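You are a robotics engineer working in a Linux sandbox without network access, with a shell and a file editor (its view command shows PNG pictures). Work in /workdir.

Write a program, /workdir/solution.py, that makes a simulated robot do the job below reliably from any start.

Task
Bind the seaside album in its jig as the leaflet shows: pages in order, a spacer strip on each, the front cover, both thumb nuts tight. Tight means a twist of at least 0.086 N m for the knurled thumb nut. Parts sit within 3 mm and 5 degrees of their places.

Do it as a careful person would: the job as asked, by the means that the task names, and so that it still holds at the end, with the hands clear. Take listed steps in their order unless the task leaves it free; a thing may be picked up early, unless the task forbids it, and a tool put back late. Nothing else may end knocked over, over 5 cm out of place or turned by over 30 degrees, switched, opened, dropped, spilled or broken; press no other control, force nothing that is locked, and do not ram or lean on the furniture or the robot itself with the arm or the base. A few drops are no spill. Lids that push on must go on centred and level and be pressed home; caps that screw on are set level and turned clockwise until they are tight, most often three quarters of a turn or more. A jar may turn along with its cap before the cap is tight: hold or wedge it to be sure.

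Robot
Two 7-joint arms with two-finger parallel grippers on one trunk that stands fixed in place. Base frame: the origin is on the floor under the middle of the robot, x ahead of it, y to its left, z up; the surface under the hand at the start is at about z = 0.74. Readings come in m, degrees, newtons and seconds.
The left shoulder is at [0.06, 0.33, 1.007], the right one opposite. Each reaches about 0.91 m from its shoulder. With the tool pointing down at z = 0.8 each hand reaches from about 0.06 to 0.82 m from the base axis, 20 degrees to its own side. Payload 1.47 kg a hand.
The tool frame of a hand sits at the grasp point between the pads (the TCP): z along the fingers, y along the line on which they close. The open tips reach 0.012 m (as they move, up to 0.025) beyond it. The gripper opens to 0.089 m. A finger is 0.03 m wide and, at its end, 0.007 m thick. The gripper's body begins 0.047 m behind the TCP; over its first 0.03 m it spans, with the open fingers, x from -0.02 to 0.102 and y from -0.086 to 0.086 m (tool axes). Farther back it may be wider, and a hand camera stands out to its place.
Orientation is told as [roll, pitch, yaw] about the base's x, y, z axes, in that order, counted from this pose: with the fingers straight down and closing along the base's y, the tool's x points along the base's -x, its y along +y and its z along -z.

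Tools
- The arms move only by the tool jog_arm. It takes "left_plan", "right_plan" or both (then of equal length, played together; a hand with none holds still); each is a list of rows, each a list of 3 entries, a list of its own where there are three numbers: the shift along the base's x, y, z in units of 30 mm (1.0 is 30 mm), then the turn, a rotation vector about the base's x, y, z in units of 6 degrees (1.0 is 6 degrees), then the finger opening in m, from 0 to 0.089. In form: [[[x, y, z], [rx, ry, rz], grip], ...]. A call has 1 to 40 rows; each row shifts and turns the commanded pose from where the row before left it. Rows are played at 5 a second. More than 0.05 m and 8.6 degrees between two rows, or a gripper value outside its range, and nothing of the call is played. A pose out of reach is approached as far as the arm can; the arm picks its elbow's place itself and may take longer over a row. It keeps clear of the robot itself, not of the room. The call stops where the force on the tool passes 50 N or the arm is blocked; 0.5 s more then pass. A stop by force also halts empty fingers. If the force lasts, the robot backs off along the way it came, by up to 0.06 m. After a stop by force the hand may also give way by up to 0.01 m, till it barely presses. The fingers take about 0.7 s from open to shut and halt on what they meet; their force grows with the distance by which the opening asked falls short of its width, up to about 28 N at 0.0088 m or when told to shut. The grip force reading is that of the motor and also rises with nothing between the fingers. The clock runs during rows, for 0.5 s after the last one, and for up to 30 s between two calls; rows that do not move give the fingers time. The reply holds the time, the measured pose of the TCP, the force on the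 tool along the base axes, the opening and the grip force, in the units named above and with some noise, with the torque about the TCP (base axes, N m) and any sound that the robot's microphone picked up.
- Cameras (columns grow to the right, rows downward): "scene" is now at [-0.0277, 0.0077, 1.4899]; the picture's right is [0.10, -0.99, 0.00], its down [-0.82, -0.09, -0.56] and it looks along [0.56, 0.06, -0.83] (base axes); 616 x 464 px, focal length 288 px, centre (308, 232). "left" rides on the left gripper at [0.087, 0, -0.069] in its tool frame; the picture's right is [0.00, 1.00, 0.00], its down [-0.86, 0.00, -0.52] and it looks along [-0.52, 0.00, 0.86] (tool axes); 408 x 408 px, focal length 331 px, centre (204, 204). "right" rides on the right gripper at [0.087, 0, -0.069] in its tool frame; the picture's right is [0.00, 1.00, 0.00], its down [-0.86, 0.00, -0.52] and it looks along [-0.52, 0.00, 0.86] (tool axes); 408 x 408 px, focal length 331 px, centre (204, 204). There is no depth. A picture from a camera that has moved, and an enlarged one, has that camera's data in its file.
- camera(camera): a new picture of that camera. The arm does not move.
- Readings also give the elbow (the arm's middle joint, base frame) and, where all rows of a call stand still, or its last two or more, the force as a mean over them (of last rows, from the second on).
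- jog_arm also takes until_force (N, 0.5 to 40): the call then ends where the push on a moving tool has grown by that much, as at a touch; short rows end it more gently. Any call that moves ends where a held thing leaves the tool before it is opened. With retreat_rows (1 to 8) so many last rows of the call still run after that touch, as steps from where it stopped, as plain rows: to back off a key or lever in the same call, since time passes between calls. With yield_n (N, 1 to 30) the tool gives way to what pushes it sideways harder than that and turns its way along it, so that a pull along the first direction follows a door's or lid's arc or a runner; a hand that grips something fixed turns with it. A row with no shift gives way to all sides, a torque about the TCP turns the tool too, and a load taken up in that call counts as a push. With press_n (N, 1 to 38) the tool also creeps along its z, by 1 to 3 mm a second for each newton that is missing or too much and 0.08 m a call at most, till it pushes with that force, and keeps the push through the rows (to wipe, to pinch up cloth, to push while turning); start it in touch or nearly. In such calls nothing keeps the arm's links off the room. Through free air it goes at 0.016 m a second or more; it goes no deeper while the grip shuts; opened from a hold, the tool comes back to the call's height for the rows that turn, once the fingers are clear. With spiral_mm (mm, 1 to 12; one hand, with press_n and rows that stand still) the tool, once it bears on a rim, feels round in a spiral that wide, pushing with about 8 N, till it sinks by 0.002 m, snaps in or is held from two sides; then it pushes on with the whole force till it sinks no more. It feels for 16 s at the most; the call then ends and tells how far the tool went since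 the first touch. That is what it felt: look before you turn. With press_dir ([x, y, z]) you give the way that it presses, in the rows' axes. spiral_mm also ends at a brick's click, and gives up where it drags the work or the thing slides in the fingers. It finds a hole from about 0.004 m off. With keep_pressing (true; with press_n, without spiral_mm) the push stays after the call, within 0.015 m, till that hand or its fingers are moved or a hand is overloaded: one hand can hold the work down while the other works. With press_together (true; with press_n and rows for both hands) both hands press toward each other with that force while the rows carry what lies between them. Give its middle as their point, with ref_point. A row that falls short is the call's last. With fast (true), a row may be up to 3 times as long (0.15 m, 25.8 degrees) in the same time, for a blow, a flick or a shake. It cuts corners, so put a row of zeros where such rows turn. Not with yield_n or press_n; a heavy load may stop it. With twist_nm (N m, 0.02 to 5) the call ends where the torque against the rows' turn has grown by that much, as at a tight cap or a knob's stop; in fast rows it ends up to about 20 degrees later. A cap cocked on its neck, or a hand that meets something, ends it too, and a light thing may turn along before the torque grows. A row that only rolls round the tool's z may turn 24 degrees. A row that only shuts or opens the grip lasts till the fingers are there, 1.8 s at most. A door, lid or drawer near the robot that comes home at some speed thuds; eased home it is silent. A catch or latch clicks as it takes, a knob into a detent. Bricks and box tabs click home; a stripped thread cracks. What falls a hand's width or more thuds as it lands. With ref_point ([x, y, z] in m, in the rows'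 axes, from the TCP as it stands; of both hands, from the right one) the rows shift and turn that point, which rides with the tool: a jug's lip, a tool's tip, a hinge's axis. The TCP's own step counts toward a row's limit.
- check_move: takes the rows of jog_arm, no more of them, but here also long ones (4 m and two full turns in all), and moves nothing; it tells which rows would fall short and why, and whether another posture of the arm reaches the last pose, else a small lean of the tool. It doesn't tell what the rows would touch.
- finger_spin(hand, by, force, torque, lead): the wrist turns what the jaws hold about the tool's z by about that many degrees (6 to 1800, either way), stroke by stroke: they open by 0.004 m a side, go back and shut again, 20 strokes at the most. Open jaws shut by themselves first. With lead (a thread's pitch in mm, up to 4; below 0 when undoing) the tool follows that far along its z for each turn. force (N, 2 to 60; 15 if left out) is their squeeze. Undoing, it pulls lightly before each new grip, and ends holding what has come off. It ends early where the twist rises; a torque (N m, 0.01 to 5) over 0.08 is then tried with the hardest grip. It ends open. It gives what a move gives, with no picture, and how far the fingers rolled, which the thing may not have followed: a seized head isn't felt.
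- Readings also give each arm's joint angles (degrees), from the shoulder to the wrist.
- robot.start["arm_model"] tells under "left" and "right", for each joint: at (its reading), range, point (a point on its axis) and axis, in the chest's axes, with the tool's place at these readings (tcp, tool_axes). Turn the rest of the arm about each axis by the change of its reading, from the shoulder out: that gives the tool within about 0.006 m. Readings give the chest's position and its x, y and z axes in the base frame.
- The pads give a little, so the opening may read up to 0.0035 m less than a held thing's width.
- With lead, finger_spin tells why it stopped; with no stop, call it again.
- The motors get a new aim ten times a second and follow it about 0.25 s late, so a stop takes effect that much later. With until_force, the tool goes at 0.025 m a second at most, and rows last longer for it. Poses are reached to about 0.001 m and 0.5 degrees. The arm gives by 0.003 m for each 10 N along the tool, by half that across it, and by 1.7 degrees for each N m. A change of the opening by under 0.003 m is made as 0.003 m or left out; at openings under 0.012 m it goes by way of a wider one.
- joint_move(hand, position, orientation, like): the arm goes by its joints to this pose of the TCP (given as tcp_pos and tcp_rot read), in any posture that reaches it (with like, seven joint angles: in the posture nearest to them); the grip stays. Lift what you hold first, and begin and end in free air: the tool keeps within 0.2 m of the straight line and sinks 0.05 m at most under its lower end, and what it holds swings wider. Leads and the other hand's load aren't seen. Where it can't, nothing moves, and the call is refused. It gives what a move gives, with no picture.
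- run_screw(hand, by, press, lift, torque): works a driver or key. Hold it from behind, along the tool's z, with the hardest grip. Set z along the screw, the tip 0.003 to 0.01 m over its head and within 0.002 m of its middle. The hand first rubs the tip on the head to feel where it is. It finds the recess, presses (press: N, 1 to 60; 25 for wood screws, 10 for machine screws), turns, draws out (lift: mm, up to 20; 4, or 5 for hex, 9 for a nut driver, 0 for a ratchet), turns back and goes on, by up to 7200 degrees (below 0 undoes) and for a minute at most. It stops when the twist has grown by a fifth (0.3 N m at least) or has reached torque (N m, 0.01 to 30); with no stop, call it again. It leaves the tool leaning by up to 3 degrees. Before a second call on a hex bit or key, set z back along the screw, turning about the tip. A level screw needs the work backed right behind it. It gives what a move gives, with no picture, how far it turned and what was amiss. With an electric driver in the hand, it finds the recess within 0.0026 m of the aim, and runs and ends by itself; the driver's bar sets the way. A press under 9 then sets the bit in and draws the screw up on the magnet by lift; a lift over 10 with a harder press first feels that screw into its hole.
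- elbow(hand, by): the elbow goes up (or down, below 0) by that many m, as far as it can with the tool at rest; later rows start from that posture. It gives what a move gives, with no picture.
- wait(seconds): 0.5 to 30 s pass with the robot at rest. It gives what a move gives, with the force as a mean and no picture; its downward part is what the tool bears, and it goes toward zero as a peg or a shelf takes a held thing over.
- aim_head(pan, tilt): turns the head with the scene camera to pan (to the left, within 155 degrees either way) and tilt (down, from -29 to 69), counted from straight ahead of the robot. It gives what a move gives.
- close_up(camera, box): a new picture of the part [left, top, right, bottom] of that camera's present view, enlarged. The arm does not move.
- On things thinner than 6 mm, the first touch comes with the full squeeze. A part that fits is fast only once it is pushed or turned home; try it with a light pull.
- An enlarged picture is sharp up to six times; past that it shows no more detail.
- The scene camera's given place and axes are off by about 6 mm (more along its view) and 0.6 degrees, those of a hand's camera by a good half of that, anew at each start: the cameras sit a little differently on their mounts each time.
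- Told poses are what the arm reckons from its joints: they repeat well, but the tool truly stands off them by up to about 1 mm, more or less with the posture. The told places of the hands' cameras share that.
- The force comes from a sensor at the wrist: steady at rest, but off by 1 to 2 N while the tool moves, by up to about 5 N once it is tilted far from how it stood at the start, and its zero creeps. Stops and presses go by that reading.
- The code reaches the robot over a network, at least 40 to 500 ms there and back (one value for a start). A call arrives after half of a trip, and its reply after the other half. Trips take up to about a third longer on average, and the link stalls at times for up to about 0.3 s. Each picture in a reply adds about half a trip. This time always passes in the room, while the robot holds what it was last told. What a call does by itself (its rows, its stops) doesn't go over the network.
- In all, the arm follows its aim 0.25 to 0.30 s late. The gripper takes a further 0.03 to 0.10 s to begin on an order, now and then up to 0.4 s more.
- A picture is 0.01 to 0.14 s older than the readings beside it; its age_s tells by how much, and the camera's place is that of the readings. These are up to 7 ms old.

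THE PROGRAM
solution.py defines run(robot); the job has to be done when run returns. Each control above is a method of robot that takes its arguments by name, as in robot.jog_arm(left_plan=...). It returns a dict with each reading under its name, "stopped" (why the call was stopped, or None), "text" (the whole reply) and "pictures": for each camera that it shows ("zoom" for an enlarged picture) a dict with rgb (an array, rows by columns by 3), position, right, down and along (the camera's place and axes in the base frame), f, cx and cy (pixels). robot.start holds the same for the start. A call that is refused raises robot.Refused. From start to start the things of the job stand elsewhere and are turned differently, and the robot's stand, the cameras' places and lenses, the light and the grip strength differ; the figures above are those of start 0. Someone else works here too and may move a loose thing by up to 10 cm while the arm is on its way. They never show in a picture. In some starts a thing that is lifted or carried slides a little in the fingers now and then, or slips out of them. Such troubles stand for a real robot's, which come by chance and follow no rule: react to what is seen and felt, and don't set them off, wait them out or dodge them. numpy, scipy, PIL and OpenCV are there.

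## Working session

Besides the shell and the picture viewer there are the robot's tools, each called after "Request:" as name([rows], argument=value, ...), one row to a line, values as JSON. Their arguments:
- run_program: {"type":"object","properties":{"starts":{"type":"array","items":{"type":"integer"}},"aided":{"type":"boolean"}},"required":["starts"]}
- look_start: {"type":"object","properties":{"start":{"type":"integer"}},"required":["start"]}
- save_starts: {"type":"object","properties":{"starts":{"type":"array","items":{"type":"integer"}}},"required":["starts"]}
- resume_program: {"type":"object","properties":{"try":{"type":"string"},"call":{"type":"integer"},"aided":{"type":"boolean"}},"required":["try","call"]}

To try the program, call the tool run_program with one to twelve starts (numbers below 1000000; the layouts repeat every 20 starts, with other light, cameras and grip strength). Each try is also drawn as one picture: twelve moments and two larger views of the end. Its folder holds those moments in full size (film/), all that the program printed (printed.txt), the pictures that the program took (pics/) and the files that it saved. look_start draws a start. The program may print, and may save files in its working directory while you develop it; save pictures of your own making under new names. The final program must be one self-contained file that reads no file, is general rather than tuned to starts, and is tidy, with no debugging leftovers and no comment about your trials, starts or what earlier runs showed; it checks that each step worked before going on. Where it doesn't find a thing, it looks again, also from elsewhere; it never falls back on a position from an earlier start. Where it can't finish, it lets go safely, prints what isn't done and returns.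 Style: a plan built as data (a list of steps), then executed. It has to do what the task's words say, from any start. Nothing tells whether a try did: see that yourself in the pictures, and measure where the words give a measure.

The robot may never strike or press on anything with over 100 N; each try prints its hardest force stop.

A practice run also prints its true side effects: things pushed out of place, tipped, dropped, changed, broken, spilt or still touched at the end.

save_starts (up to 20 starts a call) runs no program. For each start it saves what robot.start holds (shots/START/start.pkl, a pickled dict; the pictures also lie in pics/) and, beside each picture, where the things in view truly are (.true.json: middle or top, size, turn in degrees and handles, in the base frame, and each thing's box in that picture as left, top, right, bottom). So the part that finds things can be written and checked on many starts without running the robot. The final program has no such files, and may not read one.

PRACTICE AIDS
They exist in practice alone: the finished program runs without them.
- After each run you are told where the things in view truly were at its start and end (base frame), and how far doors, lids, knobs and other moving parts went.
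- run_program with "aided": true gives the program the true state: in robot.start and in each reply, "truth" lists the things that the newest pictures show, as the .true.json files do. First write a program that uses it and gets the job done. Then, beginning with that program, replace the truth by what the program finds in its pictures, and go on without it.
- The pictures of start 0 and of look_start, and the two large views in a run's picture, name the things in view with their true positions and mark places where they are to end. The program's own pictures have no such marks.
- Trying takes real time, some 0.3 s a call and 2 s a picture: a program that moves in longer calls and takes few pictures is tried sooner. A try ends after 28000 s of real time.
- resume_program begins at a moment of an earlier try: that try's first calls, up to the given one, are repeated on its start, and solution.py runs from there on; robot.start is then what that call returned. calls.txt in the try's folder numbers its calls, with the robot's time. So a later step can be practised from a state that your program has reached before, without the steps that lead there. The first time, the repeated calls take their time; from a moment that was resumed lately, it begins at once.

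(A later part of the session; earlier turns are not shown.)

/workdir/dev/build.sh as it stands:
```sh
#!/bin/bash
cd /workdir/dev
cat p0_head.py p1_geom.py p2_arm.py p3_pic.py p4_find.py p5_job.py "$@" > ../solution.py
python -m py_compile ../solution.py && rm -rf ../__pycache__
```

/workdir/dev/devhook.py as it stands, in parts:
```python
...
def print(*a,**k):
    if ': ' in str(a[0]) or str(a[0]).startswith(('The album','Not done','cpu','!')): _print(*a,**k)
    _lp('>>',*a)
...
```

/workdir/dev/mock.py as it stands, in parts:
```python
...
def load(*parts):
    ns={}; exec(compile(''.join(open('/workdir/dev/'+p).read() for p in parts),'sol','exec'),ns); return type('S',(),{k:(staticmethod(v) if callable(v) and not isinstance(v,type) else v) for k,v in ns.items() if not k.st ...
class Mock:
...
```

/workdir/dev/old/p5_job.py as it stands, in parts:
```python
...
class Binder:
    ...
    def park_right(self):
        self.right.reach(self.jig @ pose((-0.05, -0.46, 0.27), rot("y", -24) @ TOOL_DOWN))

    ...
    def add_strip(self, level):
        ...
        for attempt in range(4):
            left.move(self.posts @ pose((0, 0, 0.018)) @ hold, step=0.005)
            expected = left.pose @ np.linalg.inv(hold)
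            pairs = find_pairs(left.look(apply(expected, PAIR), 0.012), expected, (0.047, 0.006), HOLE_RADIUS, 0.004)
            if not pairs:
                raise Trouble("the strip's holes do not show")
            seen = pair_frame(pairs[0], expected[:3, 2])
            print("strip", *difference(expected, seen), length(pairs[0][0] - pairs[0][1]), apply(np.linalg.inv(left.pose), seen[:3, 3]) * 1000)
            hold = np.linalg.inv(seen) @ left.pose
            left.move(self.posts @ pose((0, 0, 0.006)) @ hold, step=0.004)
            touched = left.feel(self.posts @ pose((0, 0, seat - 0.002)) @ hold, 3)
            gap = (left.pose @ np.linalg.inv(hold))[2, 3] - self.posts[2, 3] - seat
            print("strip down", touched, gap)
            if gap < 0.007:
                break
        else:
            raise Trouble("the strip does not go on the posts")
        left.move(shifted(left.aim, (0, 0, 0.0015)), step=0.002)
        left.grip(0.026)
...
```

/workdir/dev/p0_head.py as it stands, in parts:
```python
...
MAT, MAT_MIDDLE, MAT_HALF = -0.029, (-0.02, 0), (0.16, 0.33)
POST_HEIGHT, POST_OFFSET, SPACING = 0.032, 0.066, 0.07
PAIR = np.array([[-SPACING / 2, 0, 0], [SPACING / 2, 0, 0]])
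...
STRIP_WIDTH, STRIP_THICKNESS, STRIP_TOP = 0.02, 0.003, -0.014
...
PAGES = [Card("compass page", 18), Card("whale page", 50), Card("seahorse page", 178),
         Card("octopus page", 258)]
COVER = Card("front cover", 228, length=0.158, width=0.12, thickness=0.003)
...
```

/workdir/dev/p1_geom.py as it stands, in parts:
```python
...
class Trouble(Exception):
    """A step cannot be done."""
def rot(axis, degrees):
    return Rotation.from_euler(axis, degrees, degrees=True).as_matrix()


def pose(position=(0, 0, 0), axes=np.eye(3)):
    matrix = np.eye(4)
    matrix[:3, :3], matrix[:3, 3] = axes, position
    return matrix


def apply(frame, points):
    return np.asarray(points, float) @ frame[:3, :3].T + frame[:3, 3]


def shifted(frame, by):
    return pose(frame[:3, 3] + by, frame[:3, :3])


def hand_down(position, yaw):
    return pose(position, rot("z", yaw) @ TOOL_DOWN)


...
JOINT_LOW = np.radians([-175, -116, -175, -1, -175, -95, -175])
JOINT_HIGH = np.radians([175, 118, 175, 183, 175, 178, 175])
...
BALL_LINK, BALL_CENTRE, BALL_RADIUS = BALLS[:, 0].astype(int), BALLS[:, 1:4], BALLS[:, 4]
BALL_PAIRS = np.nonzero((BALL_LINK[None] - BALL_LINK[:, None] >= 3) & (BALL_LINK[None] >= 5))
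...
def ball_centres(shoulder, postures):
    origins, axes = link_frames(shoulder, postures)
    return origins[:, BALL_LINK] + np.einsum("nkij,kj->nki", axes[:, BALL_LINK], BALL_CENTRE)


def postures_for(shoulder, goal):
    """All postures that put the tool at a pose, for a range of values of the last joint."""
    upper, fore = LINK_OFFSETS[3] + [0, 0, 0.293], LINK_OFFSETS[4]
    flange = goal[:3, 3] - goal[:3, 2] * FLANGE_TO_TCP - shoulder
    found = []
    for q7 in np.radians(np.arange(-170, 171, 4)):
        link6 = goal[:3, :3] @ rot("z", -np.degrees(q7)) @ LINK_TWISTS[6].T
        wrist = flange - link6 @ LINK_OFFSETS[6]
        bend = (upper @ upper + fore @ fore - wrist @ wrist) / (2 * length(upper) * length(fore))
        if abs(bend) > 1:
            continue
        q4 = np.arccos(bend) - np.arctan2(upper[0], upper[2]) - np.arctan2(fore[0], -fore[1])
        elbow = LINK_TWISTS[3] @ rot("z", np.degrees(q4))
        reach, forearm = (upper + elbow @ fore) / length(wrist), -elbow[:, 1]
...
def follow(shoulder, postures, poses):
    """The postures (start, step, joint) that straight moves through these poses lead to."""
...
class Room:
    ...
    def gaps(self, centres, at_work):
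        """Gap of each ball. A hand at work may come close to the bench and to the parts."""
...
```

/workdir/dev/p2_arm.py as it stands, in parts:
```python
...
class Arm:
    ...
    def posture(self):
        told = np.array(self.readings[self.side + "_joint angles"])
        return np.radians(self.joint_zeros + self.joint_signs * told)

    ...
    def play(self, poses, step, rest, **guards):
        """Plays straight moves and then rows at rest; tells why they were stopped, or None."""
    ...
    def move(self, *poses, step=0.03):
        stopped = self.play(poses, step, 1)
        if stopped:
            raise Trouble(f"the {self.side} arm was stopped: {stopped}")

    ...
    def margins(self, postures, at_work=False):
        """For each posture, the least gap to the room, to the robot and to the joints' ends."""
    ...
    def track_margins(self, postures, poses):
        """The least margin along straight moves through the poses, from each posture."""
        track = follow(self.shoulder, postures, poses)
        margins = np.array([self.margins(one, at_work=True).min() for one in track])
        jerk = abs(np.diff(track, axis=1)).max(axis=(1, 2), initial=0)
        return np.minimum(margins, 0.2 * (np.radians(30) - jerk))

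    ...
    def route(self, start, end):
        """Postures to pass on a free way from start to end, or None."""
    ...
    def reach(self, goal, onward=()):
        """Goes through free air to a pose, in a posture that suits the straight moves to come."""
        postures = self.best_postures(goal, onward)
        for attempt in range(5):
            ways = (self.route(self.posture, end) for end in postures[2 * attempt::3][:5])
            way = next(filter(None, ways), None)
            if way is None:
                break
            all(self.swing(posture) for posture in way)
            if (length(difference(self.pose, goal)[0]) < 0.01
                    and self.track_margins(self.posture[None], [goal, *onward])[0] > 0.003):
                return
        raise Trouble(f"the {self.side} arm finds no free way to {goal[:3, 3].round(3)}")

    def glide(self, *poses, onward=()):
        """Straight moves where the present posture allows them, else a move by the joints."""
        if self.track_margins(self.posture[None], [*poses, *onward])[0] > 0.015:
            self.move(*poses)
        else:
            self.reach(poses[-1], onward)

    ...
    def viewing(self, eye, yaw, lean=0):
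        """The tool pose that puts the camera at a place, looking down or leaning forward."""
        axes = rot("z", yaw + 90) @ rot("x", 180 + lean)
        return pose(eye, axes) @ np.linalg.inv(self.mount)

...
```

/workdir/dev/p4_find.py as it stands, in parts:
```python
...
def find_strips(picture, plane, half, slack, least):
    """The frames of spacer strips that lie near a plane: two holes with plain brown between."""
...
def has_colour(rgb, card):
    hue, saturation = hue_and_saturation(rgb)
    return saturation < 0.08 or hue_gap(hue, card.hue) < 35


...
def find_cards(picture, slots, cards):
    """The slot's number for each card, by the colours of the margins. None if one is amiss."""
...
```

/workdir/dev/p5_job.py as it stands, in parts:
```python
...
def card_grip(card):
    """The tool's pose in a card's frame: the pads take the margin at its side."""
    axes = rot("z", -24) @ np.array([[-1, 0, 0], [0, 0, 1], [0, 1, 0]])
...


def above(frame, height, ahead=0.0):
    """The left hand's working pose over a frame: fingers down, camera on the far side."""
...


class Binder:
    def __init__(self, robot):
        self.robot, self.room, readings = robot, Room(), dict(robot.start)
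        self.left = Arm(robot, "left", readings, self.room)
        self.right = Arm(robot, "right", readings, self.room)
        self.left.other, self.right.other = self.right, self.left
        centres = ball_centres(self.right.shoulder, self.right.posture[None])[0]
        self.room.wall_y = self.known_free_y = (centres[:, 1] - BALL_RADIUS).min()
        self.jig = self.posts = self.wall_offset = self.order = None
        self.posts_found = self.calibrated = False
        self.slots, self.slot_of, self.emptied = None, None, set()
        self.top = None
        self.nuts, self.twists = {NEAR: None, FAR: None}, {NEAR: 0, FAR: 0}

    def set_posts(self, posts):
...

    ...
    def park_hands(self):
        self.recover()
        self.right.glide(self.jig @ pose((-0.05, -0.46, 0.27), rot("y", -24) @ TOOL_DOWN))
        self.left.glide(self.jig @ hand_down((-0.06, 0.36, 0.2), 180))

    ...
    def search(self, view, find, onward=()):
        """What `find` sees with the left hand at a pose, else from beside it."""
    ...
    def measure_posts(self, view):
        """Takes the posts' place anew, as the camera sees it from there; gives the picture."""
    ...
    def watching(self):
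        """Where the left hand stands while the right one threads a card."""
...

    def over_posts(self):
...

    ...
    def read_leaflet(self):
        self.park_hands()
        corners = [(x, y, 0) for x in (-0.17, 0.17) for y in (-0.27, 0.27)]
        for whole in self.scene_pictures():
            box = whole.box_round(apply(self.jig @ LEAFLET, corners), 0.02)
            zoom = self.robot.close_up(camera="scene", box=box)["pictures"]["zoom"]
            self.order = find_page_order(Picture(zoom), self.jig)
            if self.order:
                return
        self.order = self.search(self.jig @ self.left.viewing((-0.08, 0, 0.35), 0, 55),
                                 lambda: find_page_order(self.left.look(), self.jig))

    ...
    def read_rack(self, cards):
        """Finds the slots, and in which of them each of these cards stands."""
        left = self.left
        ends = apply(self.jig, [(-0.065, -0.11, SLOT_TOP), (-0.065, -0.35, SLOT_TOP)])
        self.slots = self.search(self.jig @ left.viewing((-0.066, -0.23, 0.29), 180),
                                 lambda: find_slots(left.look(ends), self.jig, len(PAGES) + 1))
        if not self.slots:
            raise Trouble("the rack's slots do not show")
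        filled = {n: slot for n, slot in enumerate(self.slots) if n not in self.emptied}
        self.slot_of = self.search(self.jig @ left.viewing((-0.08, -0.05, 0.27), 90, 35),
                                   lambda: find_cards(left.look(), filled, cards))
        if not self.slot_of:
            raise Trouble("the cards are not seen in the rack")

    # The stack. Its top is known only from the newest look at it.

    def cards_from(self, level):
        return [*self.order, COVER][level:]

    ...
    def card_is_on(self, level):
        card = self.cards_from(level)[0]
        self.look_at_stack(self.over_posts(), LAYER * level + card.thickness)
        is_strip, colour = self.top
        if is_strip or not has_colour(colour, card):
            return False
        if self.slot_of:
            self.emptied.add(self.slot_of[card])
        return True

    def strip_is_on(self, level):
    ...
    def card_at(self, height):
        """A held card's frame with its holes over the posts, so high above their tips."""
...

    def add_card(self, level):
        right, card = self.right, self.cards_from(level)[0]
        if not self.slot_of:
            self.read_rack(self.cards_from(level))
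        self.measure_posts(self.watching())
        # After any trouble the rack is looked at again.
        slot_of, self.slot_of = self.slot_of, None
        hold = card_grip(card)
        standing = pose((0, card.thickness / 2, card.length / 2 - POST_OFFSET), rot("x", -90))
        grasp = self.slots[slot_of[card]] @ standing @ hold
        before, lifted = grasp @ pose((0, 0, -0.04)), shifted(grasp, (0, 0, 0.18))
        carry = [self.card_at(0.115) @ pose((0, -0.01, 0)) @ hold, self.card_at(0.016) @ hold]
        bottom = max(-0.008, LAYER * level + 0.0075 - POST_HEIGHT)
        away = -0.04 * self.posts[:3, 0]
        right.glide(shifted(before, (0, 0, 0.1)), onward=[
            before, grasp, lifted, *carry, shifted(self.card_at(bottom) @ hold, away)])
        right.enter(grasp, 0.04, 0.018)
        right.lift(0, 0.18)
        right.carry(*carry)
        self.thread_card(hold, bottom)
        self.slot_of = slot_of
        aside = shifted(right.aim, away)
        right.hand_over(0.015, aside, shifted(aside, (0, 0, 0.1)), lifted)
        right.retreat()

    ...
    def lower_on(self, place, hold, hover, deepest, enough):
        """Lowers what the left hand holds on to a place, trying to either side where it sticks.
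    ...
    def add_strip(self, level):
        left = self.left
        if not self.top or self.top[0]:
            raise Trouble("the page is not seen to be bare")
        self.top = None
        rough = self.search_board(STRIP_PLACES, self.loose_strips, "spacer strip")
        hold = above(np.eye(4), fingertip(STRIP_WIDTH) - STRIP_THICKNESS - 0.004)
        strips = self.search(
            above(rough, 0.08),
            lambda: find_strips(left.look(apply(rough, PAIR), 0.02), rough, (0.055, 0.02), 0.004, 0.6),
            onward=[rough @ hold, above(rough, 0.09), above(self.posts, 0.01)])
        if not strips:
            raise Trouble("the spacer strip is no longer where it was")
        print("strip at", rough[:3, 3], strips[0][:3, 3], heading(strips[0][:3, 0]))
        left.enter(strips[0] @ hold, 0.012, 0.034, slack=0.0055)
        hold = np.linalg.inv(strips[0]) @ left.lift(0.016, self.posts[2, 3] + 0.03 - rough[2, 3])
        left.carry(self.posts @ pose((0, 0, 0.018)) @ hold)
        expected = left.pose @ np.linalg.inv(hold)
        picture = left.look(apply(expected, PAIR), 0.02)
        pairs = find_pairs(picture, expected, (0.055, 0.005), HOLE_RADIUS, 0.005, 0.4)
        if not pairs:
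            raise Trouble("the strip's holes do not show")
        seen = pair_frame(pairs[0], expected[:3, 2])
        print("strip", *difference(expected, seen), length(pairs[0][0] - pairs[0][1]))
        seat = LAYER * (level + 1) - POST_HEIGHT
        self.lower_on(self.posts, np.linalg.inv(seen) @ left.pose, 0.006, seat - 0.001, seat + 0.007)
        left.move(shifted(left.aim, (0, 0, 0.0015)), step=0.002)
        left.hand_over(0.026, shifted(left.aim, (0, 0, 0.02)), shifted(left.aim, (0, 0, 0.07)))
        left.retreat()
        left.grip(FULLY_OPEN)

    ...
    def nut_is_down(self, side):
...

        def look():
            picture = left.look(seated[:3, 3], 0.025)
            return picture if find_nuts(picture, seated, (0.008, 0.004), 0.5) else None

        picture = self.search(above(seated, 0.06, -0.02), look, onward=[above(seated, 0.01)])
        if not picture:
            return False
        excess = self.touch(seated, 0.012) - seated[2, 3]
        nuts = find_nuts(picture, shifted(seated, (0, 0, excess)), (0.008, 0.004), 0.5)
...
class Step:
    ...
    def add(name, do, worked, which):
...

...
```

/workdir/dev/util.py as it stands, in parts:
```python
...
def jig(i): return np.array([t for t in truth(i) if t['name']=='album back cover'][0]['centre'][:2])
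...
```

```bash
cd /workdir/dev; python - <<'E'
s=open('p5_job.py').read()
def rep(a,b):
    global s
    assert s.count(a)==1,(s.count(a),a); s=s.replace(a,b)
rep("self.posts_found = self.calibrated = False\n        self.slots, self.slot_of, self.emptied = None, None, set()","self.posts_found = self.calibrated = self.rack_is_known = False\n        self.slots, self.slot_of = None, {}")
rep('''        filled = {n: slot for n, slot in enumerate(self.slots) if n not in self.emptied}
        self.slot_of = self.search(self.jig @ left.viewing((-0.08, -0.05, 0.27), 90, 35),
                                   lambda: find_cards(left.look(), filled, cards))
        if not self.slot_of:
            raise Trouble("the cards are not seen in the rack")
''','''        emptied = [number for card, number in self.slot_of.items() if card not in cards]
        filled = {number: slot for number, slot in enumerate(self.slots) if number not in emptied}
        found = self.search(self.jig @ left.viewing((-0.08, -0.05, 0.27), 90, 35),
                            lambda: find_cards(left.look(), filled, cards))
        if not found:
            raise Trouble("the cards are not seen in the rack")
        self.slot_of.update(found)
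''')
rep('''        if is_strip or not has_colour(colour, card):
            return False
        if self.slot_of:
            self.emptied.add(self.slot_of[card])
        return True
''','''        self.rack_is_known = not is_strip and has_colour(colour, card)
        return self.rack_is_known
''')
rep('''        if not self.slot_of:
            self.read_rack(self.cards_from(level))
        self.measure_posts(self.watching())
        # After any trouble the rack is looked at again.
        slot_of, self.slot_of = self.slot_of, None
''','''        if not self.rack_is_known:
            self.read_rack(self.cards_from(level))
        self.rack_is_known = False
        self.measure_posts(self.watching())
''')
rep("self.slots[slot_of[card]]","self.slots[self.slot_of[card]]")
rep("        self.slot_of = slot_of\n","")
rep("self.right.glide(self.jig @ pose((-0.05, -0.46, 0.27)","self.right.reach(self.jig @ pose((-0.05, -0.46, 0.27)")
rep("self.left.viewing((-0.08, 0, 0.35), 0, 55)","self.left.viewing((-0.09, 0, 0.35), 0, -54)")
rep('''        strips = self.search(
            above(rough, 0.08),
            lambda: find_strips(left.look(apply(rough, PAIR), 0.02), rough, (0.055, 0.02), 0.004, 0.6),
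            onward=[rough @ hold, above(rough, 0.09), above(self.posts, 0.01)])
''','''
        def look():
            picture = left.look(apply(rough, PAIR), 0.02)
            return find_strips(picture, rough, (0.055, 0.02), 0.004, 0.6)

        strips = self.search(above(rough, 0.08), look,
                             onward=[rough @ hold, above(rough, 0.09), above(self.posts, 0.01)])
''')
rep('''        self.lower_on(self.posts, np.linalg.inv(seen) @ left.pose, 0.006, seat - 0.001, seat + 0.007)
''','''        hold = np.linalg.inv(seen) @ left.pose
        self.lower_on(self.posts, hold, 0.006, seat - 0.001, seat + 0.007)
''')
open('p5_job.py','w').write(s)
s=open('p2_arm.py').read()
rep("stopped = self.play(poses, step, 1)\n        if stopped:","stopped = poses and self.play(poses, step, 1)\n        if stopped:")
open('p2_arm.py','w').write(s)
E
./build.sh devhook.py; cat > t5.py <<'E'
from mock import *
import time,sys
S,ns=load('p0_head.py','p1_geom.py','p2_arm.py','p3_pic.py','p4_find.py','p5_job.py'); globals().update({k:v for k,v in ns.items() if k[0]!='_'})
np.set_printoptions(precision=3,suppress=True,linewidth=200)
rng=np.random.default_rng(0)
for i in map(int,sys.argv[1:]):
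    m=Mock(S,i); b=Binder(m); J=util.jig(i%20); b.wall_offset=-.64; b.set_posts(pose((J[0],J[1]+.066,.81))); L,R=b.left,b.right; t=time.process_time(); log=[]
    def tag(n): log.append(f'{n}:{m.nj}'); m.nj=0
    try:
        b.park_hands(); tag('park')
        L.glide(b.watching()); sp=b.jig@pose((0,.04,0),rot('z',-90)); L.glide(above(sp,.1),onward=[above(sp,.02)])
        for v in [b.posts @ hand_down((0, 0.055, 0.07), 90), b.watching(),b.posts @ hand_down((-0.025, 0.025, 0.08), 135),b.posts @ L.viewing((0, 0, 0.15), 180), b.over_posts()]: L.glide(v)
        tag('cal'); L.glide(b.jig @ L.viewing((-0.066, -0.23, 0.29), 180)); L.glide(b.jig @ L.viewing((-0.08, -0.05, 0.27), 90, 35)); tag('rack')
        for level,k in enumerate([*rng.permutation(4),4]):
            card=[*PAGES,COVER][level]; L.glide(b.watching()); tag('w')
            hold=card_grip(card); standing = pose((0, card.thickness / 2, card.length / 2 - POST_OFFSET), rot("x", -90))
            grasp=b.jig@pose((0,-.134-.044*k,MAT))@standing@hold
            before, lifted = grasp @ pose((0, 0, -0.04)), shifted(grasp, (0, 0, 0.18))
            carry = [b.card_at(0.115) @ pose((0, -0.01, 0)) @ hold, b.card_at(0.016) @ hold]
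            end=shifted(b.card_at(-.008) @ hold, (-.04,0,0))
            R.glide(shifted(before, (0, 0, 0.1)), onward=[before, grasp, lifted, *carry, end]); tag(f'R{k}')
            R.move(before,grasp,lifted,*carry,end,shifted(end,(0,0,.1)),lifted)
            L.glide(b.over_posts())
            if level<4:
                spot=b.jig@pose((0,.13,0)); L.glide(above(spot,.185,.025),onward=[above(spot,.03),above(b.posts,.04)])
                r=b.jig@pose((.02,.14+.052*level,STRIP_TOP)); L.glide(above(r,.08),onward=[above(r,.018),above(r,.09),above(b.posts,.01)]); L.move(above(r,.018),above(r,.09),above(b.posts,.01),above(b.posts,.07)); tag('s')
        for side in (1,0):
            spot=b.jig@pose((-.08,.15,0)); L.glide(above(spot,.185,.025),onward=[above(spot,.03),above(b.posts,.04)])
            r=b.jig@pose((-.105,.24-.08*side,-.016)); post=b.posts@pose(PAIR[side]); L.glide(above(r,.07),onward=[above(r,.015),above(r,.1),above(post,.02)]); L.move(above(r,.015),above(r,.1),above(post,.02),above(post,.07)); tag('n')
        b.park_hands(); tag('park')
    except Trouble as e: log.append(str(e))
    print(i,J,' '.join(log),round(time.process_time()-t,1),flush=True)
E
(python t5.py 0 1 2 3 4 5 6 7 8 9 > /tmp/a.txt 2>&1 &  python t5.py 10 11 12 13 14 15 16 17 18 19 > /tmp/b.txt 2>&1; wait); cat /tmp/a.txt /tmp/b.txt
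```

```text
0 [0.45 0.08] park:2 cal:0 rack:4 w:0 R2:3 s:2 w:0 R0:2 s:0 w:0 R1:0 s:0 w:0 R3:1 s:0 w:0 R4:1 n:0 n:0 park:1 1.7
1 [ 0.4  -0.02] park:1 cal:0 rack:5 w:0 R3:2 s:2 w:0 R2:0 s:0 w:0 R1:1 s:0 w:0 R0:1 s:0 w:0 R4:1 n:0 n:1 park:1 1.9
2 [ 0.5  -0.02] park:2 cal:0 rack:2 w:0 R1:2 s:2 w:0 R3:0 s:0 w:0 R0:0 s:0 w:0 R2:0 s:0 w:0 R4:0 n:0 n:0 park:1 1.2
3 [ 0.4  -0.02] park:2 cal:0 rack:5 w:0 R0:2 s:2 w:0 R2:1 s:0 w:0 R3:1 s:0 w:0 R1:0 s:0 w:0 R4:1 n:0 n:1 park:1 1.9
4 [ 0.4  -0.02] park:3 cal:0 rack:5 w:0 R0:2 s:2 w:0 R2:1 s:0 w:0 R1:1 s:0 w:0 R3:1 s:0 w:0 R4:0 n:0 n:1 park:1 1.9
5 [ 0.4  -0.02] park:2 cal:0 rack:5 w:0 R2:2 s:2 w:0 R3:1 s:0 w:0 R1:0 s:0 w:0 R0:1 s:0 w:0 R4:1 n:0 n:1 park:1 1.9
6 [0.4  0.08] park:3 cal:0 rack:0 w:0 R2:4 s:2 w:0 R1:1 s:0 w:0 R3:1 s:0 w:0 R0:0 s:0 w:0 R4:1 n:0 n:0 park:2 1.7
7 [0.4  0.03] park:2 cal:0 rack:4 w:0 R0:2 s:2 w:0 R2:0 s:0 w:0 R1:1 s:0 w:0 R3:1 s:0 w:0 R4:1 n:2 n:0 park:1 2.1
8 [0.4  0.08] park:6 cal:0 rack:0 w:0 R3:2 s:2 w:0 R0:0 s:0 w:0 R1:1 s:0 w:0 R2:1 s:0 w:0 R4:1 n:0 n:0 park:2 1.8
9 [0.4  0.03] park:2 cal:3 rack:4 w:0 R0:4 s:2 w:0 R1:0 s:0 w:0 R3:1 s:0 w:0 R2:0 s:0 w:0 R4:0 n:2 n:0 park:1 1.7
10 [0.65 0.03] park:4 cal:0 rack:0 w:0 R2:2 s:0 w:0 R0:1 s:0 w:0 R1:0 s:0 w:0 R3:0 s:0 w:0 R4:1 n:0 n:0 park:2 1.4
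11 [0.55 0.13] park:2 cal:0 rack:4 w:0 R3:3 s:0 w:0 R2:0 s:0 w:0 R1:0 s:0 w:0 R0:0 s:0 w:0 R4:0 n:0 n:0 park:2 1.3
12 [0.55 0.13] park:2 cal:1 rack:0 w:0 R1:4 s:3 w:0 R3:0 s:0 w:0 R0:0 s:0 w:0 R2:0 s:0 w:0 R4:2 n:0 n:0 park:2 1.3
13 [0.4  0.08] park:2 cal:0 rack:0 w:0 the right arm finds no free way to [ 0.316 -0.054  0.947] 0.4
14 [0.5  0.03] park:3 cal:0 rack:4 w:0 R0:3 s:4 w:0 R2:0 s:0 w:0 R1:0 s:0 w:0 R3:2 s:0 w:0 R4:0 n:1 n:0 park:1 1.6
15 [0.65 0.03] park:4 cal:0 rack:0 w:0 R2:2 s:0 w:0 R3:1 s:0 w:0 R1:1 s:0 w:0 R0:1 s:0 w:0 R4:0 n:0 n:0 park:2 1.5
16 [ 0.45 -0.02] park:1 cal:0 rack:4 w:0 R2:3 s:2 w:0 R1:0 s:0 w:0 R3:1 s:0 w:0 R0:1 s:0 w:0 R4:0 n:0 n:0 park:1 1.6
17 [0.55 0.13] park:2 cal:1 rack:4 w:0 R0:4 s:5 w:0 R2:0 s:0 w:0 R1:0 s:0 w:0 R3:2 s:0 w:0 R4:0 n:2 n:0 park:2 1.6
18 [ 0.5  -0.07] park:1 cal:2 rack:2 w:0 R3:0 s:2 w:0 R0:0 s:0 w:0 R1:2 s:0 w:0 R2:0 s:0 w:0 R4:0 n:0 n:0 park:1 1.3
19 [0.45 0.08] park:3 cal:0 rack:4 w:0 R0:3 s:4 w:0 R1:0 s:0 w:0 R3:1 s:0 w:0 R2:0 s:0 w:0 R4:1 n:0 n:0 park:1 1.6
```

```bash
cd /workdir/dev; cat > t6.py <<'E'
exec(open('t5.py').read().split('rng=')[0])
def parts(arm,postures):
    centres = ball_centres(arm.shoulder, postures); first, second = BALL_PAIRS
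    own = np.linalg.norm(centres[:, first] - centres[:, second], axis=2)-BALL_RADIUS[first] - BALL_RADIUS[second]
    theirs = ball_centres(arm.other.shoulder, arm.other.posture[None])[0]
    o=np.linalg.norm(centres[:,:,None]-theirs,axis=3)-BALL_RADIUS[:,None]-BALL_RADIUS
    ends = 0.4 * np.minimum(postures - JOINT_LOW, JOINT_HIGH - postures); g=arm.room.gaps(centres,True)
    return {k:(float(round(v.min(),3)),*(int(a) for a in np.unravel_index(v.argmin(),v.shape))) for k,v in dict(own=own,other=o,ends=ends,room=g).items()}
for i in (13,6):
    m=Mock(S,i); b=Binder(m); J=util.jig(i%20); b.wall_offset=-.64; b.set_posts(pose((J[0],J[1]+.066,.81))); L,R=b.left,b.right
    b.park_hands(); L.glide(b.watching()); print(np.degrees(L.posture).round(),np.degrees(R.posture).round())
    for k in range(2):
        card=PAGES[0]; hold=card_grip(card); standing = pose((0, card.thickness / 2, card.length / 2 - POST_OFFSET), rot("x", -90))
        grasp=b.jig@pose((0,-.134-.044*k,MAT))@standing@hold
        before, lifted = grasp @ pose((0, 0, -0.04)), shifted(grasp, (0, 0, 0.18))
        carry = [b.card_at(0.115) @ pose((0, -0.01, 0)) @ hold, b.card_at(0.016) @ hold]
        end=shifted(b.card_at(-.008) @ hold, (-.04,0,0)); onward=[before, grasp, lifted, *carry, end]; goal=shifted(before, (0, 0, 0.1))
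        P=postures_for(R.shoulder,goal); Q=P[R.margins(P,True)>.005]; tm=R.track_margins(Q,onward); print(k,len(Q),(tm>.005).sum())
        for j in np.argsort(-tm)[:7]:
            tr=follow(R.shoulder,Q[j:j+1],onward)[0]; print(np.degrees(Q[j]).round(),np.degrees(tr[-1]).round(),round(tm[j],3),parts(R,tr),np.degrees(abs(np.diff(tr,axis=0)).max()).round(),R.route(R.posture,Q[j]) is not None)
    break
E
python t6.py
```

```text
[-36. -15.  34.  28. -39.  46. 116.] [ -27.  -27.    6.   52. -167.  -57.  -26.]
0 109 0
[ 76. -27. -18.  31. -38.  50. -98.] [  43.   55.   14.   34.  -12.  -95. -111.] -0.001 {'own': (0.068, 39, 234), 'other': (0.061, 30, 32, 29), 'ends': (-0.001, 39, 5), 'room': (0.0, 39, 19)} 17.0 True
[-107.   -1.  172.   58.  151.  -50.   82.] [-91. -21. 153.  25. 176.  72.  95.] -0.005 {'own': (0.091, 32, 108), 'other': (0.061, 30, 32, 29), 'ends': (-0.005, 39, 4), 'room': (0.037, 36, 23)} 11.0 True
[ -45.  -48.   73.   56. -138.  -56.   10.] [  15.   67.   39.   32.  -18.  -89. -139.] -0.006 {'own': (0.038, 28, 108), 'other': (0.061, 30, 32, 29), 'ends': (0.042, 39, 5), 'room': (-0.006, 39, 19)} 25.0 True
[ 73.   1.  -8.  58. 151. -50.  82.] [ 89.  21. -27.  25. 176.  72.  95.] -0.006 {'own': (0.12, 39, 126), 'other': (0.061, 30, 32, 29), 'ends': (-0.006, 39, 4), 'room': (0.037, 36, 23)} 11.0 True
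[ -44.  -45.   74.   57. -142.  -53.   14.] [  21.   63.   33.   33.  -17.  -91. -132.] -0.006 {'own': (0.056, 27, 108), 'other': (0.061, 29, 32, 29), 'ends': (0.029, 38, 5), 'room': (-0.006, 38, 19)} 29.0 True
[ -47.  -52.   71.   55. -134.  -58.    6.] [  10.   71.   43.   32.  -19.  -87. -145.] -0.007 {'own': (0.023, 28, 108), 'other': (0.061, 30, 32, 29), 'ends': (0.054, 39, 5), 'room': (-0.004, 39, 19)} 32.0 True
[ -2.   3.  69.  58. 147. -51.  86.] [ 93.  22. -30.  25. 176.  72.  96.] -0.009 {'own': (0.12, 38, 126), 'other': (0.061, 29, 32, 29), 'ends': (-0.009, 38, 4), 'room': (0.037, 35, 23)} 19.0 True
1 99 2
[102.  -8. -38.  49. 145. -50.  86.] [ 53.  18.   5.  25. 172.  71.  84.] 0.022 {'own': (0.121, 39, 126), 'other': (0.061, 30, 32, 29), 'ends': (0.022, 39, 4), 'room': (0.037, 36, 23)} 15.0 True
[-78.   8. 142.  49. 145. -50.  86.] [-113.  -19.  172.   25.  173.   72.   88.] 0.012 {'own': (0.121, 39, 126), 'other': (0.061, 30, 32, 29), 'ends': (0.012, 39, 4), 'room': (0.037, 36, 23)} 14.0 True
[ 79. -38. -25.  25. -45.  55. -98.] [  41.   55.   16.   34.  -12.  -95. -113.] -0.001 {'own': (0.068, 38, 234), 'other': (0.061, 29, 32, 29), 'ends': (0.001, 38, 5), 'room': (-0.001, 38, 19)} 24.0 True
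[ 81.  -6. -18.  50. 149. -49.  82.] [ 83.  20. -22.  25. 175.  72.  93.] -0.001 {'own': (0.12, 39, 126), 'other': (0.061, 30, 32, 29), 'ends': (-0.001, 39, 4), 'room': (0.037, 36, 23)} 11.0 True
[-99.   6. 162.  50. 149. -49.  82.] [-97. -20. 158.  25. 175.  72.  93.] -0.001 {'own': (0.102, 32, 108), 'other': (0.061, 30, 32, 29), 'ends': (-0.001, 39, 4), 'room': (0.037, 36, 23)} 11.0 True
[ -36.  -39.   66.   50. -149.  -49.   14.] [  29.   59.   27.   33.  -15.  -93. -124.] -0.005 {'own': (0.074, 39, 234), 'other': (0.061, 30, 32, 29), 'ends': (0.016, 39, 5), 'room': (-0.005, 39, 19)} 31.0 True
[  71.  -36.  -18.   24.  -40.   51. -102.] [  47.   54.   10.   34.  -11.  -96. -107.] -0.005 {'own': (0.066, 39, 234), 'other': (0.061, 30, 32, 29), 'ends': (-0.005, 39, 5), 'room': (0.003, 39, 19)} 14.0 True
```

```bash
cd /workdir/dev; cat > t7.py <<'E'
exec(open('t6.py').read().split('for i in (13')[0])
m=Mock(S,13); b=Binder(m); J=util.jig(13); b.wall_offset=-.64; b.set_posts(pose((J[0],J[1]+.066,.81))); L,R=b.left,b.right
b.park_hands(); L.glide(b.watching())
hold=card_grip(PAGES[0])
for aw in [(0,0,0),(-.04,0,0),(-.03,-.013,0),(-.03,.013,0)]:
    end=shifted(b.card_at(-.008) @ hold, aw); P=postures_for(R.shoulder,end); mg=R.margins(P,True); k=(mg>.005)&(P[:,1]>0)
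    print(aw)
    for q,g in zip(P[k],mg[k]): print('  ',np.degrees(q).round(),round(g,3))
E
python t7.py | head -90
```

```text
(0, 0, 0)
   [ 163.  116.  -58.   32. -158.   58. -170.] 0.008
   [  47.   53.    3.   38.  -16.  -92. -102.] 0.006
   [-12.  39.  54.  32. 158.  59.  58.] 0.005
   [ -7.  35.  51.  32. 159.  60.  62.] 0.01
   [ -2.  32.  46.  31. 160.  62.  66.] 0.014
   [  5.  28.  41.  31. 161.  63.  70.] 0.019
   [ 13.  25.  34.  31. 162.  65.  74.] 0.024
   [ 23.  23.  25.  30. 163.  66.  78.] 0.029
   [ 35.  21.  15.  30. 164.  68.  82.] 0.034
   [ 48.  20.   3.  30. 165.  69.  86.] 0.037
   [ 62.  21.  -9.  29. 167.  70.  90.] 0.037
   [ 75.  22. -21.  29. 168.  71.  94.] 0.037
   [ 86.  24. -30.  29. 169.  72.  98.] 0.037
   [ 95.  26. -38.  29. 171.  73. 102.] 0.028
   [103.  30. -44.  29. 173.  73. 106.] 0.017
   [109.  33. -49.  29. 174.  74. 110.] 0.005
   [-29. 116.  66.  29. -12. -62. 154.] 0.011
   [-28. 113.  66.  29. -14. -63. 158.] 0.012
   [-26. 110.  65.  30. -15. -64. 162.] 0.008
(-0.04, 0, 0)
   [ 172.  112.  -56.   30. -159.   51. -170.] 0.01
   [-43.  97.  62.  32. 161.  42.  -6.] 0.006
   [-42.  94.  63.  32. 160.  44.  -2.] 0.011
   [-40.  90.  63.  31. 160.  45.   2.] 0.006
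   [-35.  79.  64.  30. 159.  49.  14.] 0.006
   [-33.  75.  64.  30. 159.  50.  18.] 0.012
   [-31.  72.  64.  30. 159.  52.  22.] 0.021
   [-29.  68.  64.  29. 159.  53.  26.] 0.026
   [-27.  64.  64.  29. 159.  55.  30.] 0.027
   [-25.  60.  63.  29. 160.  56.  34.] 0.028
   [-23.  56.  62.  28. 160.  58.  38.] 0.03
   [-20.  52.  61.  28. 161.  59.  42.] 0.032
   [-18.  48.  60.  28. 161.  61.  46.] 0.035
   [-14.  44.  59.  27. 162.  62.  50.] 0.038
   [-11.  40.  57.  27. 163.  64.  54.] 0.041
   [ -7.  36.  54.  27. 164.  65.  58.] 0.045
   [ -2.  32.  51.  26. 165.  66.  62.] 0.049
   [  4.  29.  46.  26. 166.  67.  66.] 0.053
   [ 12.  25.  40.  26. 167.  68.  70.] 0.055
   [ 21.  23.  33.  26. 168.  69.  74.] 0.046
   [ 32.  20.  23.  26. 170.  70.  78.] 0.037
   [ 45.  19.  11.  25. 171.  71.  82.] 0.027
   [ 60.  18.  -1.  25. 173.  71.  86.] 0.017
   [ 74.  19. -14.  25. 174.  72.  90.] 0.007
   [ 132.   44.  -59.   25. -174.   72.  122.] 0.01
   [ 136.   48.  -60.   25. -172.   71.  126.] 0.01
   [ 155.   81.  -63.   27. -163.   63.  158.] 0.011
   [ 157.   85.  -62.   27. -162.   62.  162.] 0.017
   [ 159.   89.  -62.   28. -161.   60.  166.] 0.023
   [ 161.   93.  -61.   28. -160.   59.  170.] 0.032
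(-0.03, -0.013, 0)
   [ 171.  113.  -54.   28. -157.   54. -170.] 0.009
   [-42.  86.  63.  31. 158.  43.   6.] 0.01
   [-40.  83.  64.  31. 158.  44.  10.] 0.014
   [-39.  79.  64.  30. 157.  46.  14.] 0.014
   [-37.  76.  64.  30. 157.  47.  18.] 0.014
   [-35.  72.  64.  29. 157.  49.  22.] 0.015
   [-33.  68.  64.  29. 157.  50.  26.] 0.016
   [-31.  64.  64.  29. 157.  52.  30.] 0.017
   [-29.  60.  63.  28. 157.  54.  34.] 0.018
   [-27.  56.  63.  28. 157.  55.  38.] 0.02
   [-25.  52.  62.  27. 158.  57.  42.] 0.022
   [-22.  48.  61.  27. 158.  59.  46.] 0.025
   [-19.  44.  59.  27. 159.  60.  50.] 0.028
   [-15.  40.  57.  26. 160.  62.  54.] 0.031
   [-11.  36.  55.  26. 160.  63.  58.] 0.035
   [ -6.  32.  52.  26. 161.  65.  62.] 0.039
   [ -1.  29.  47.  25. 162.  66.  66.] 0.043
   [  7.  25.  42.  25. 164.  68.  70.] 0.048
   [ 16.  22.  34.  25. 165.  69.  74.] 0.052
   [ 27.  20.  25.  25. 166.  70.  78.] 0.057
   [ 40.  18.  13.  24. 168.  71.  82.] 0.052
   [ 55.  18.  -0.  24. 169.  72.  86.] 0.042
   [ 70.  18. -14.  24. 171.  73.  90.] 0.031
   [ 84.  20. -26.  24. 172.  73.  94.] 0.02
   [ 95.  22. -35.  24. 174.  74.  98.] 0.008
   [ 133.   48.  -61.   24. -174.   74.  126.] 0.005
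   [ 136.   52.  -61.   24. -173.   74.  130.] 0.006
   [-29. 117.  62.  25. -16. -67. 154.] 0.006
   [ 153.   81.  -62.   25. -163.   67.  158.] 0.007
   [-27. 114.  62.  25. -17. -68. 158.] 0.015
   [ 155.   85.  -61.   26. -162.   65.  162.] 0.013
   [-26. 111.  61.  26. -18. -69. 162.] 0.011
   [ 157.   89.  -61.   26. -161.   64.  166.] 0.019
   [ 159.   94.  -60.   26. -160.   62.  170.] 0.027
(-0.03, 0.013, 0)
   [ 168.  114.  -58.   32. -160.   52. -170.] 0.01
   [  52.   54.    5.   37.   -9.  -94. -102.] 0.006
   [106.  74. -47.  37.   8. -94. -46.] 0.006
```

```bash
cd /workdir/dev; cat > t8.py <<'E'
exec(open('t6.py').read().split('for i in (13')[0])
for J in [(x,y) for x in (.4,.45,.55,.65) for y in (-.07,.03,.08,.13)]:
    m=Mock(S,13); b=Binder(m); b.wall_offset=-.64; b.known_free_y=0; b.set_posts(pose((J[0],J[1]+.066,.81))); L,R=b.left,b.right
    b.park_hands(); L.glide(b.watching()); row=[]
    for k in range(5):
        card=PAGES[0]; hold=card_grip(card); standing = pose((0, card.thickness / 2, card.length / 2 - POST_OFFSET), rot("x", -90))
        grasp=b.jig@pose((0,-.134-.044*k,MAT))@standing@hold
        before, lifted = grasp @ pose((0, 0, -0.04)), shifted(grasp, (0, 0, 0.18))
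        carry = [b.card_at(0.115) @ pose((0, -0.01, 0)) @ hold, b.card_at(0.016) @ hold]
        end=b.card_at(-.008) @ hold; onward=[before, grasp, lifted, *carry, end,end@pose((0,0,-.033))]; goal=shifted(before, (0, 0, 0.1))
        P=postures_for(R.shoulder,goal); Q=P[R.margins(P,True)>.005]; tm=R.track_margins(Q,onward); row.append(f'{(tm>.005).sum():3d} {tm.max():.3f}')
    print(J,' | '.join(row))
E
python t8.py
```

```text
(0.4, -0.07)   7 0.037 |   5 0.037 |   4 0.028 |   3 0.022 |   3 0.032
(0.4, 0.03)  10 0.037 |  13 0.037 |  19 0.037 |  26 0.037 |  16 0.036
(0.4, 0.08)   2 0.032 |   5 0.037 |   8 0.037 |  15 0.037 |  22 0.033
(0.4, 0.13)   2 0.030 |   3 0.017 |   3 0.018 |   5 0.032 |   8 0.019
(0.45, -0.07)  22 0.035 |  22 0.036 |  25 0.030 |  25 0.025 |  22 0.031
(0.45, 0.03)  24 0.037 |  21 0.037 |  20 0.037 |  25 0.037 |  26 0.032
(0.45, 0.08)   7 0.037 |  23 0.037 |  20 0.037 |  15 0.037 |  17 0.037
(0.45, 0.13)   3 0.028 |   6 0.037 |  14 0.037 |  12 0.037 |   7 0.027
(0.55, -0.07)  22 0.037 |  22 0.037 |  20 0.037 |  14 0.037 |  31 0.037
(0.55, 0.03)  15 0.020 |  18 0.037 |  24 0.037 |  26 0.037 |  24 0.035
(0.55, 0.08)   7 0.022 |  13 0.020 |  18 0.037 |  26 0.037 |  26 0.037
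(0.55, 0.13)   4 0.024 |   6 0.023 |  11 0.023 |  16 0.028 |  20 0.037
(0.65, -0.07)  22 0.037 |  24 0.037 |  24 0.037 |  25 0.037 |  30 0.037
(0.65, 0.03)  13 0.037 |  23 0.037 |  20 0.037 |  25 0.037 |  28 0.037
(0.65, 0.08)   9 0.026 |  15 0.037 |  18 0.037 |  20 0.037 |  22 0.037
(0.65, 0.13)   3 0.034 |   8 0.027 |  11 0.037 |  18 0.037 |  20 0.037
```

```bash
cd /workdir/dev; python - <<'E'
def rep(a,b):
    global s
    assert s.count(a)==1,(s.count(a),a); s=s.replace(a,b)
s=open('p5_job.py').read()
rep('''        away = -0.04 * self.posts[:3, 0]
        right.glide(shifted(before, (0, 0, 0.1)), onward=[
            before, grasp, lifted, *carry, shifted(self.card_at(bottom) @ hold, away)])
''','''        away = pose((0, 0, -0.033))
        right.glide(shifted(before, (0, 0, 0.1)),
                    onward=[before, grasp, lifted, *carry, self.card_at(bottom) @ hold @ away])
''')
rep("        aside = shifted(right.aim, away)\n","        aside = right.aim @ away\n")
open('p5_job.py','w').write(s)
s=open('p2_arm.py').read()
rep('''            ways = (self.route(self.posture, end) for end in postures[2 * attempt::3][:5])
            way = next(filter(None, ways), None)
''','''            ends = np.roll(postures, -attempt, axis=0)[::2][:6]
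            way = next(filter(None, (self.route(self.posture, end) for end in ends)), None)
''')
open('p2_arm.py','w').write(s)
s=open('p1_geom.py').read()
rep("np.arange(-170, 171, 4)","np.arange(-171, 172, 3)")
open('p1_geom.py','w').write(s)
E
./build.sh devhook.py
```

```text
(no output)
```

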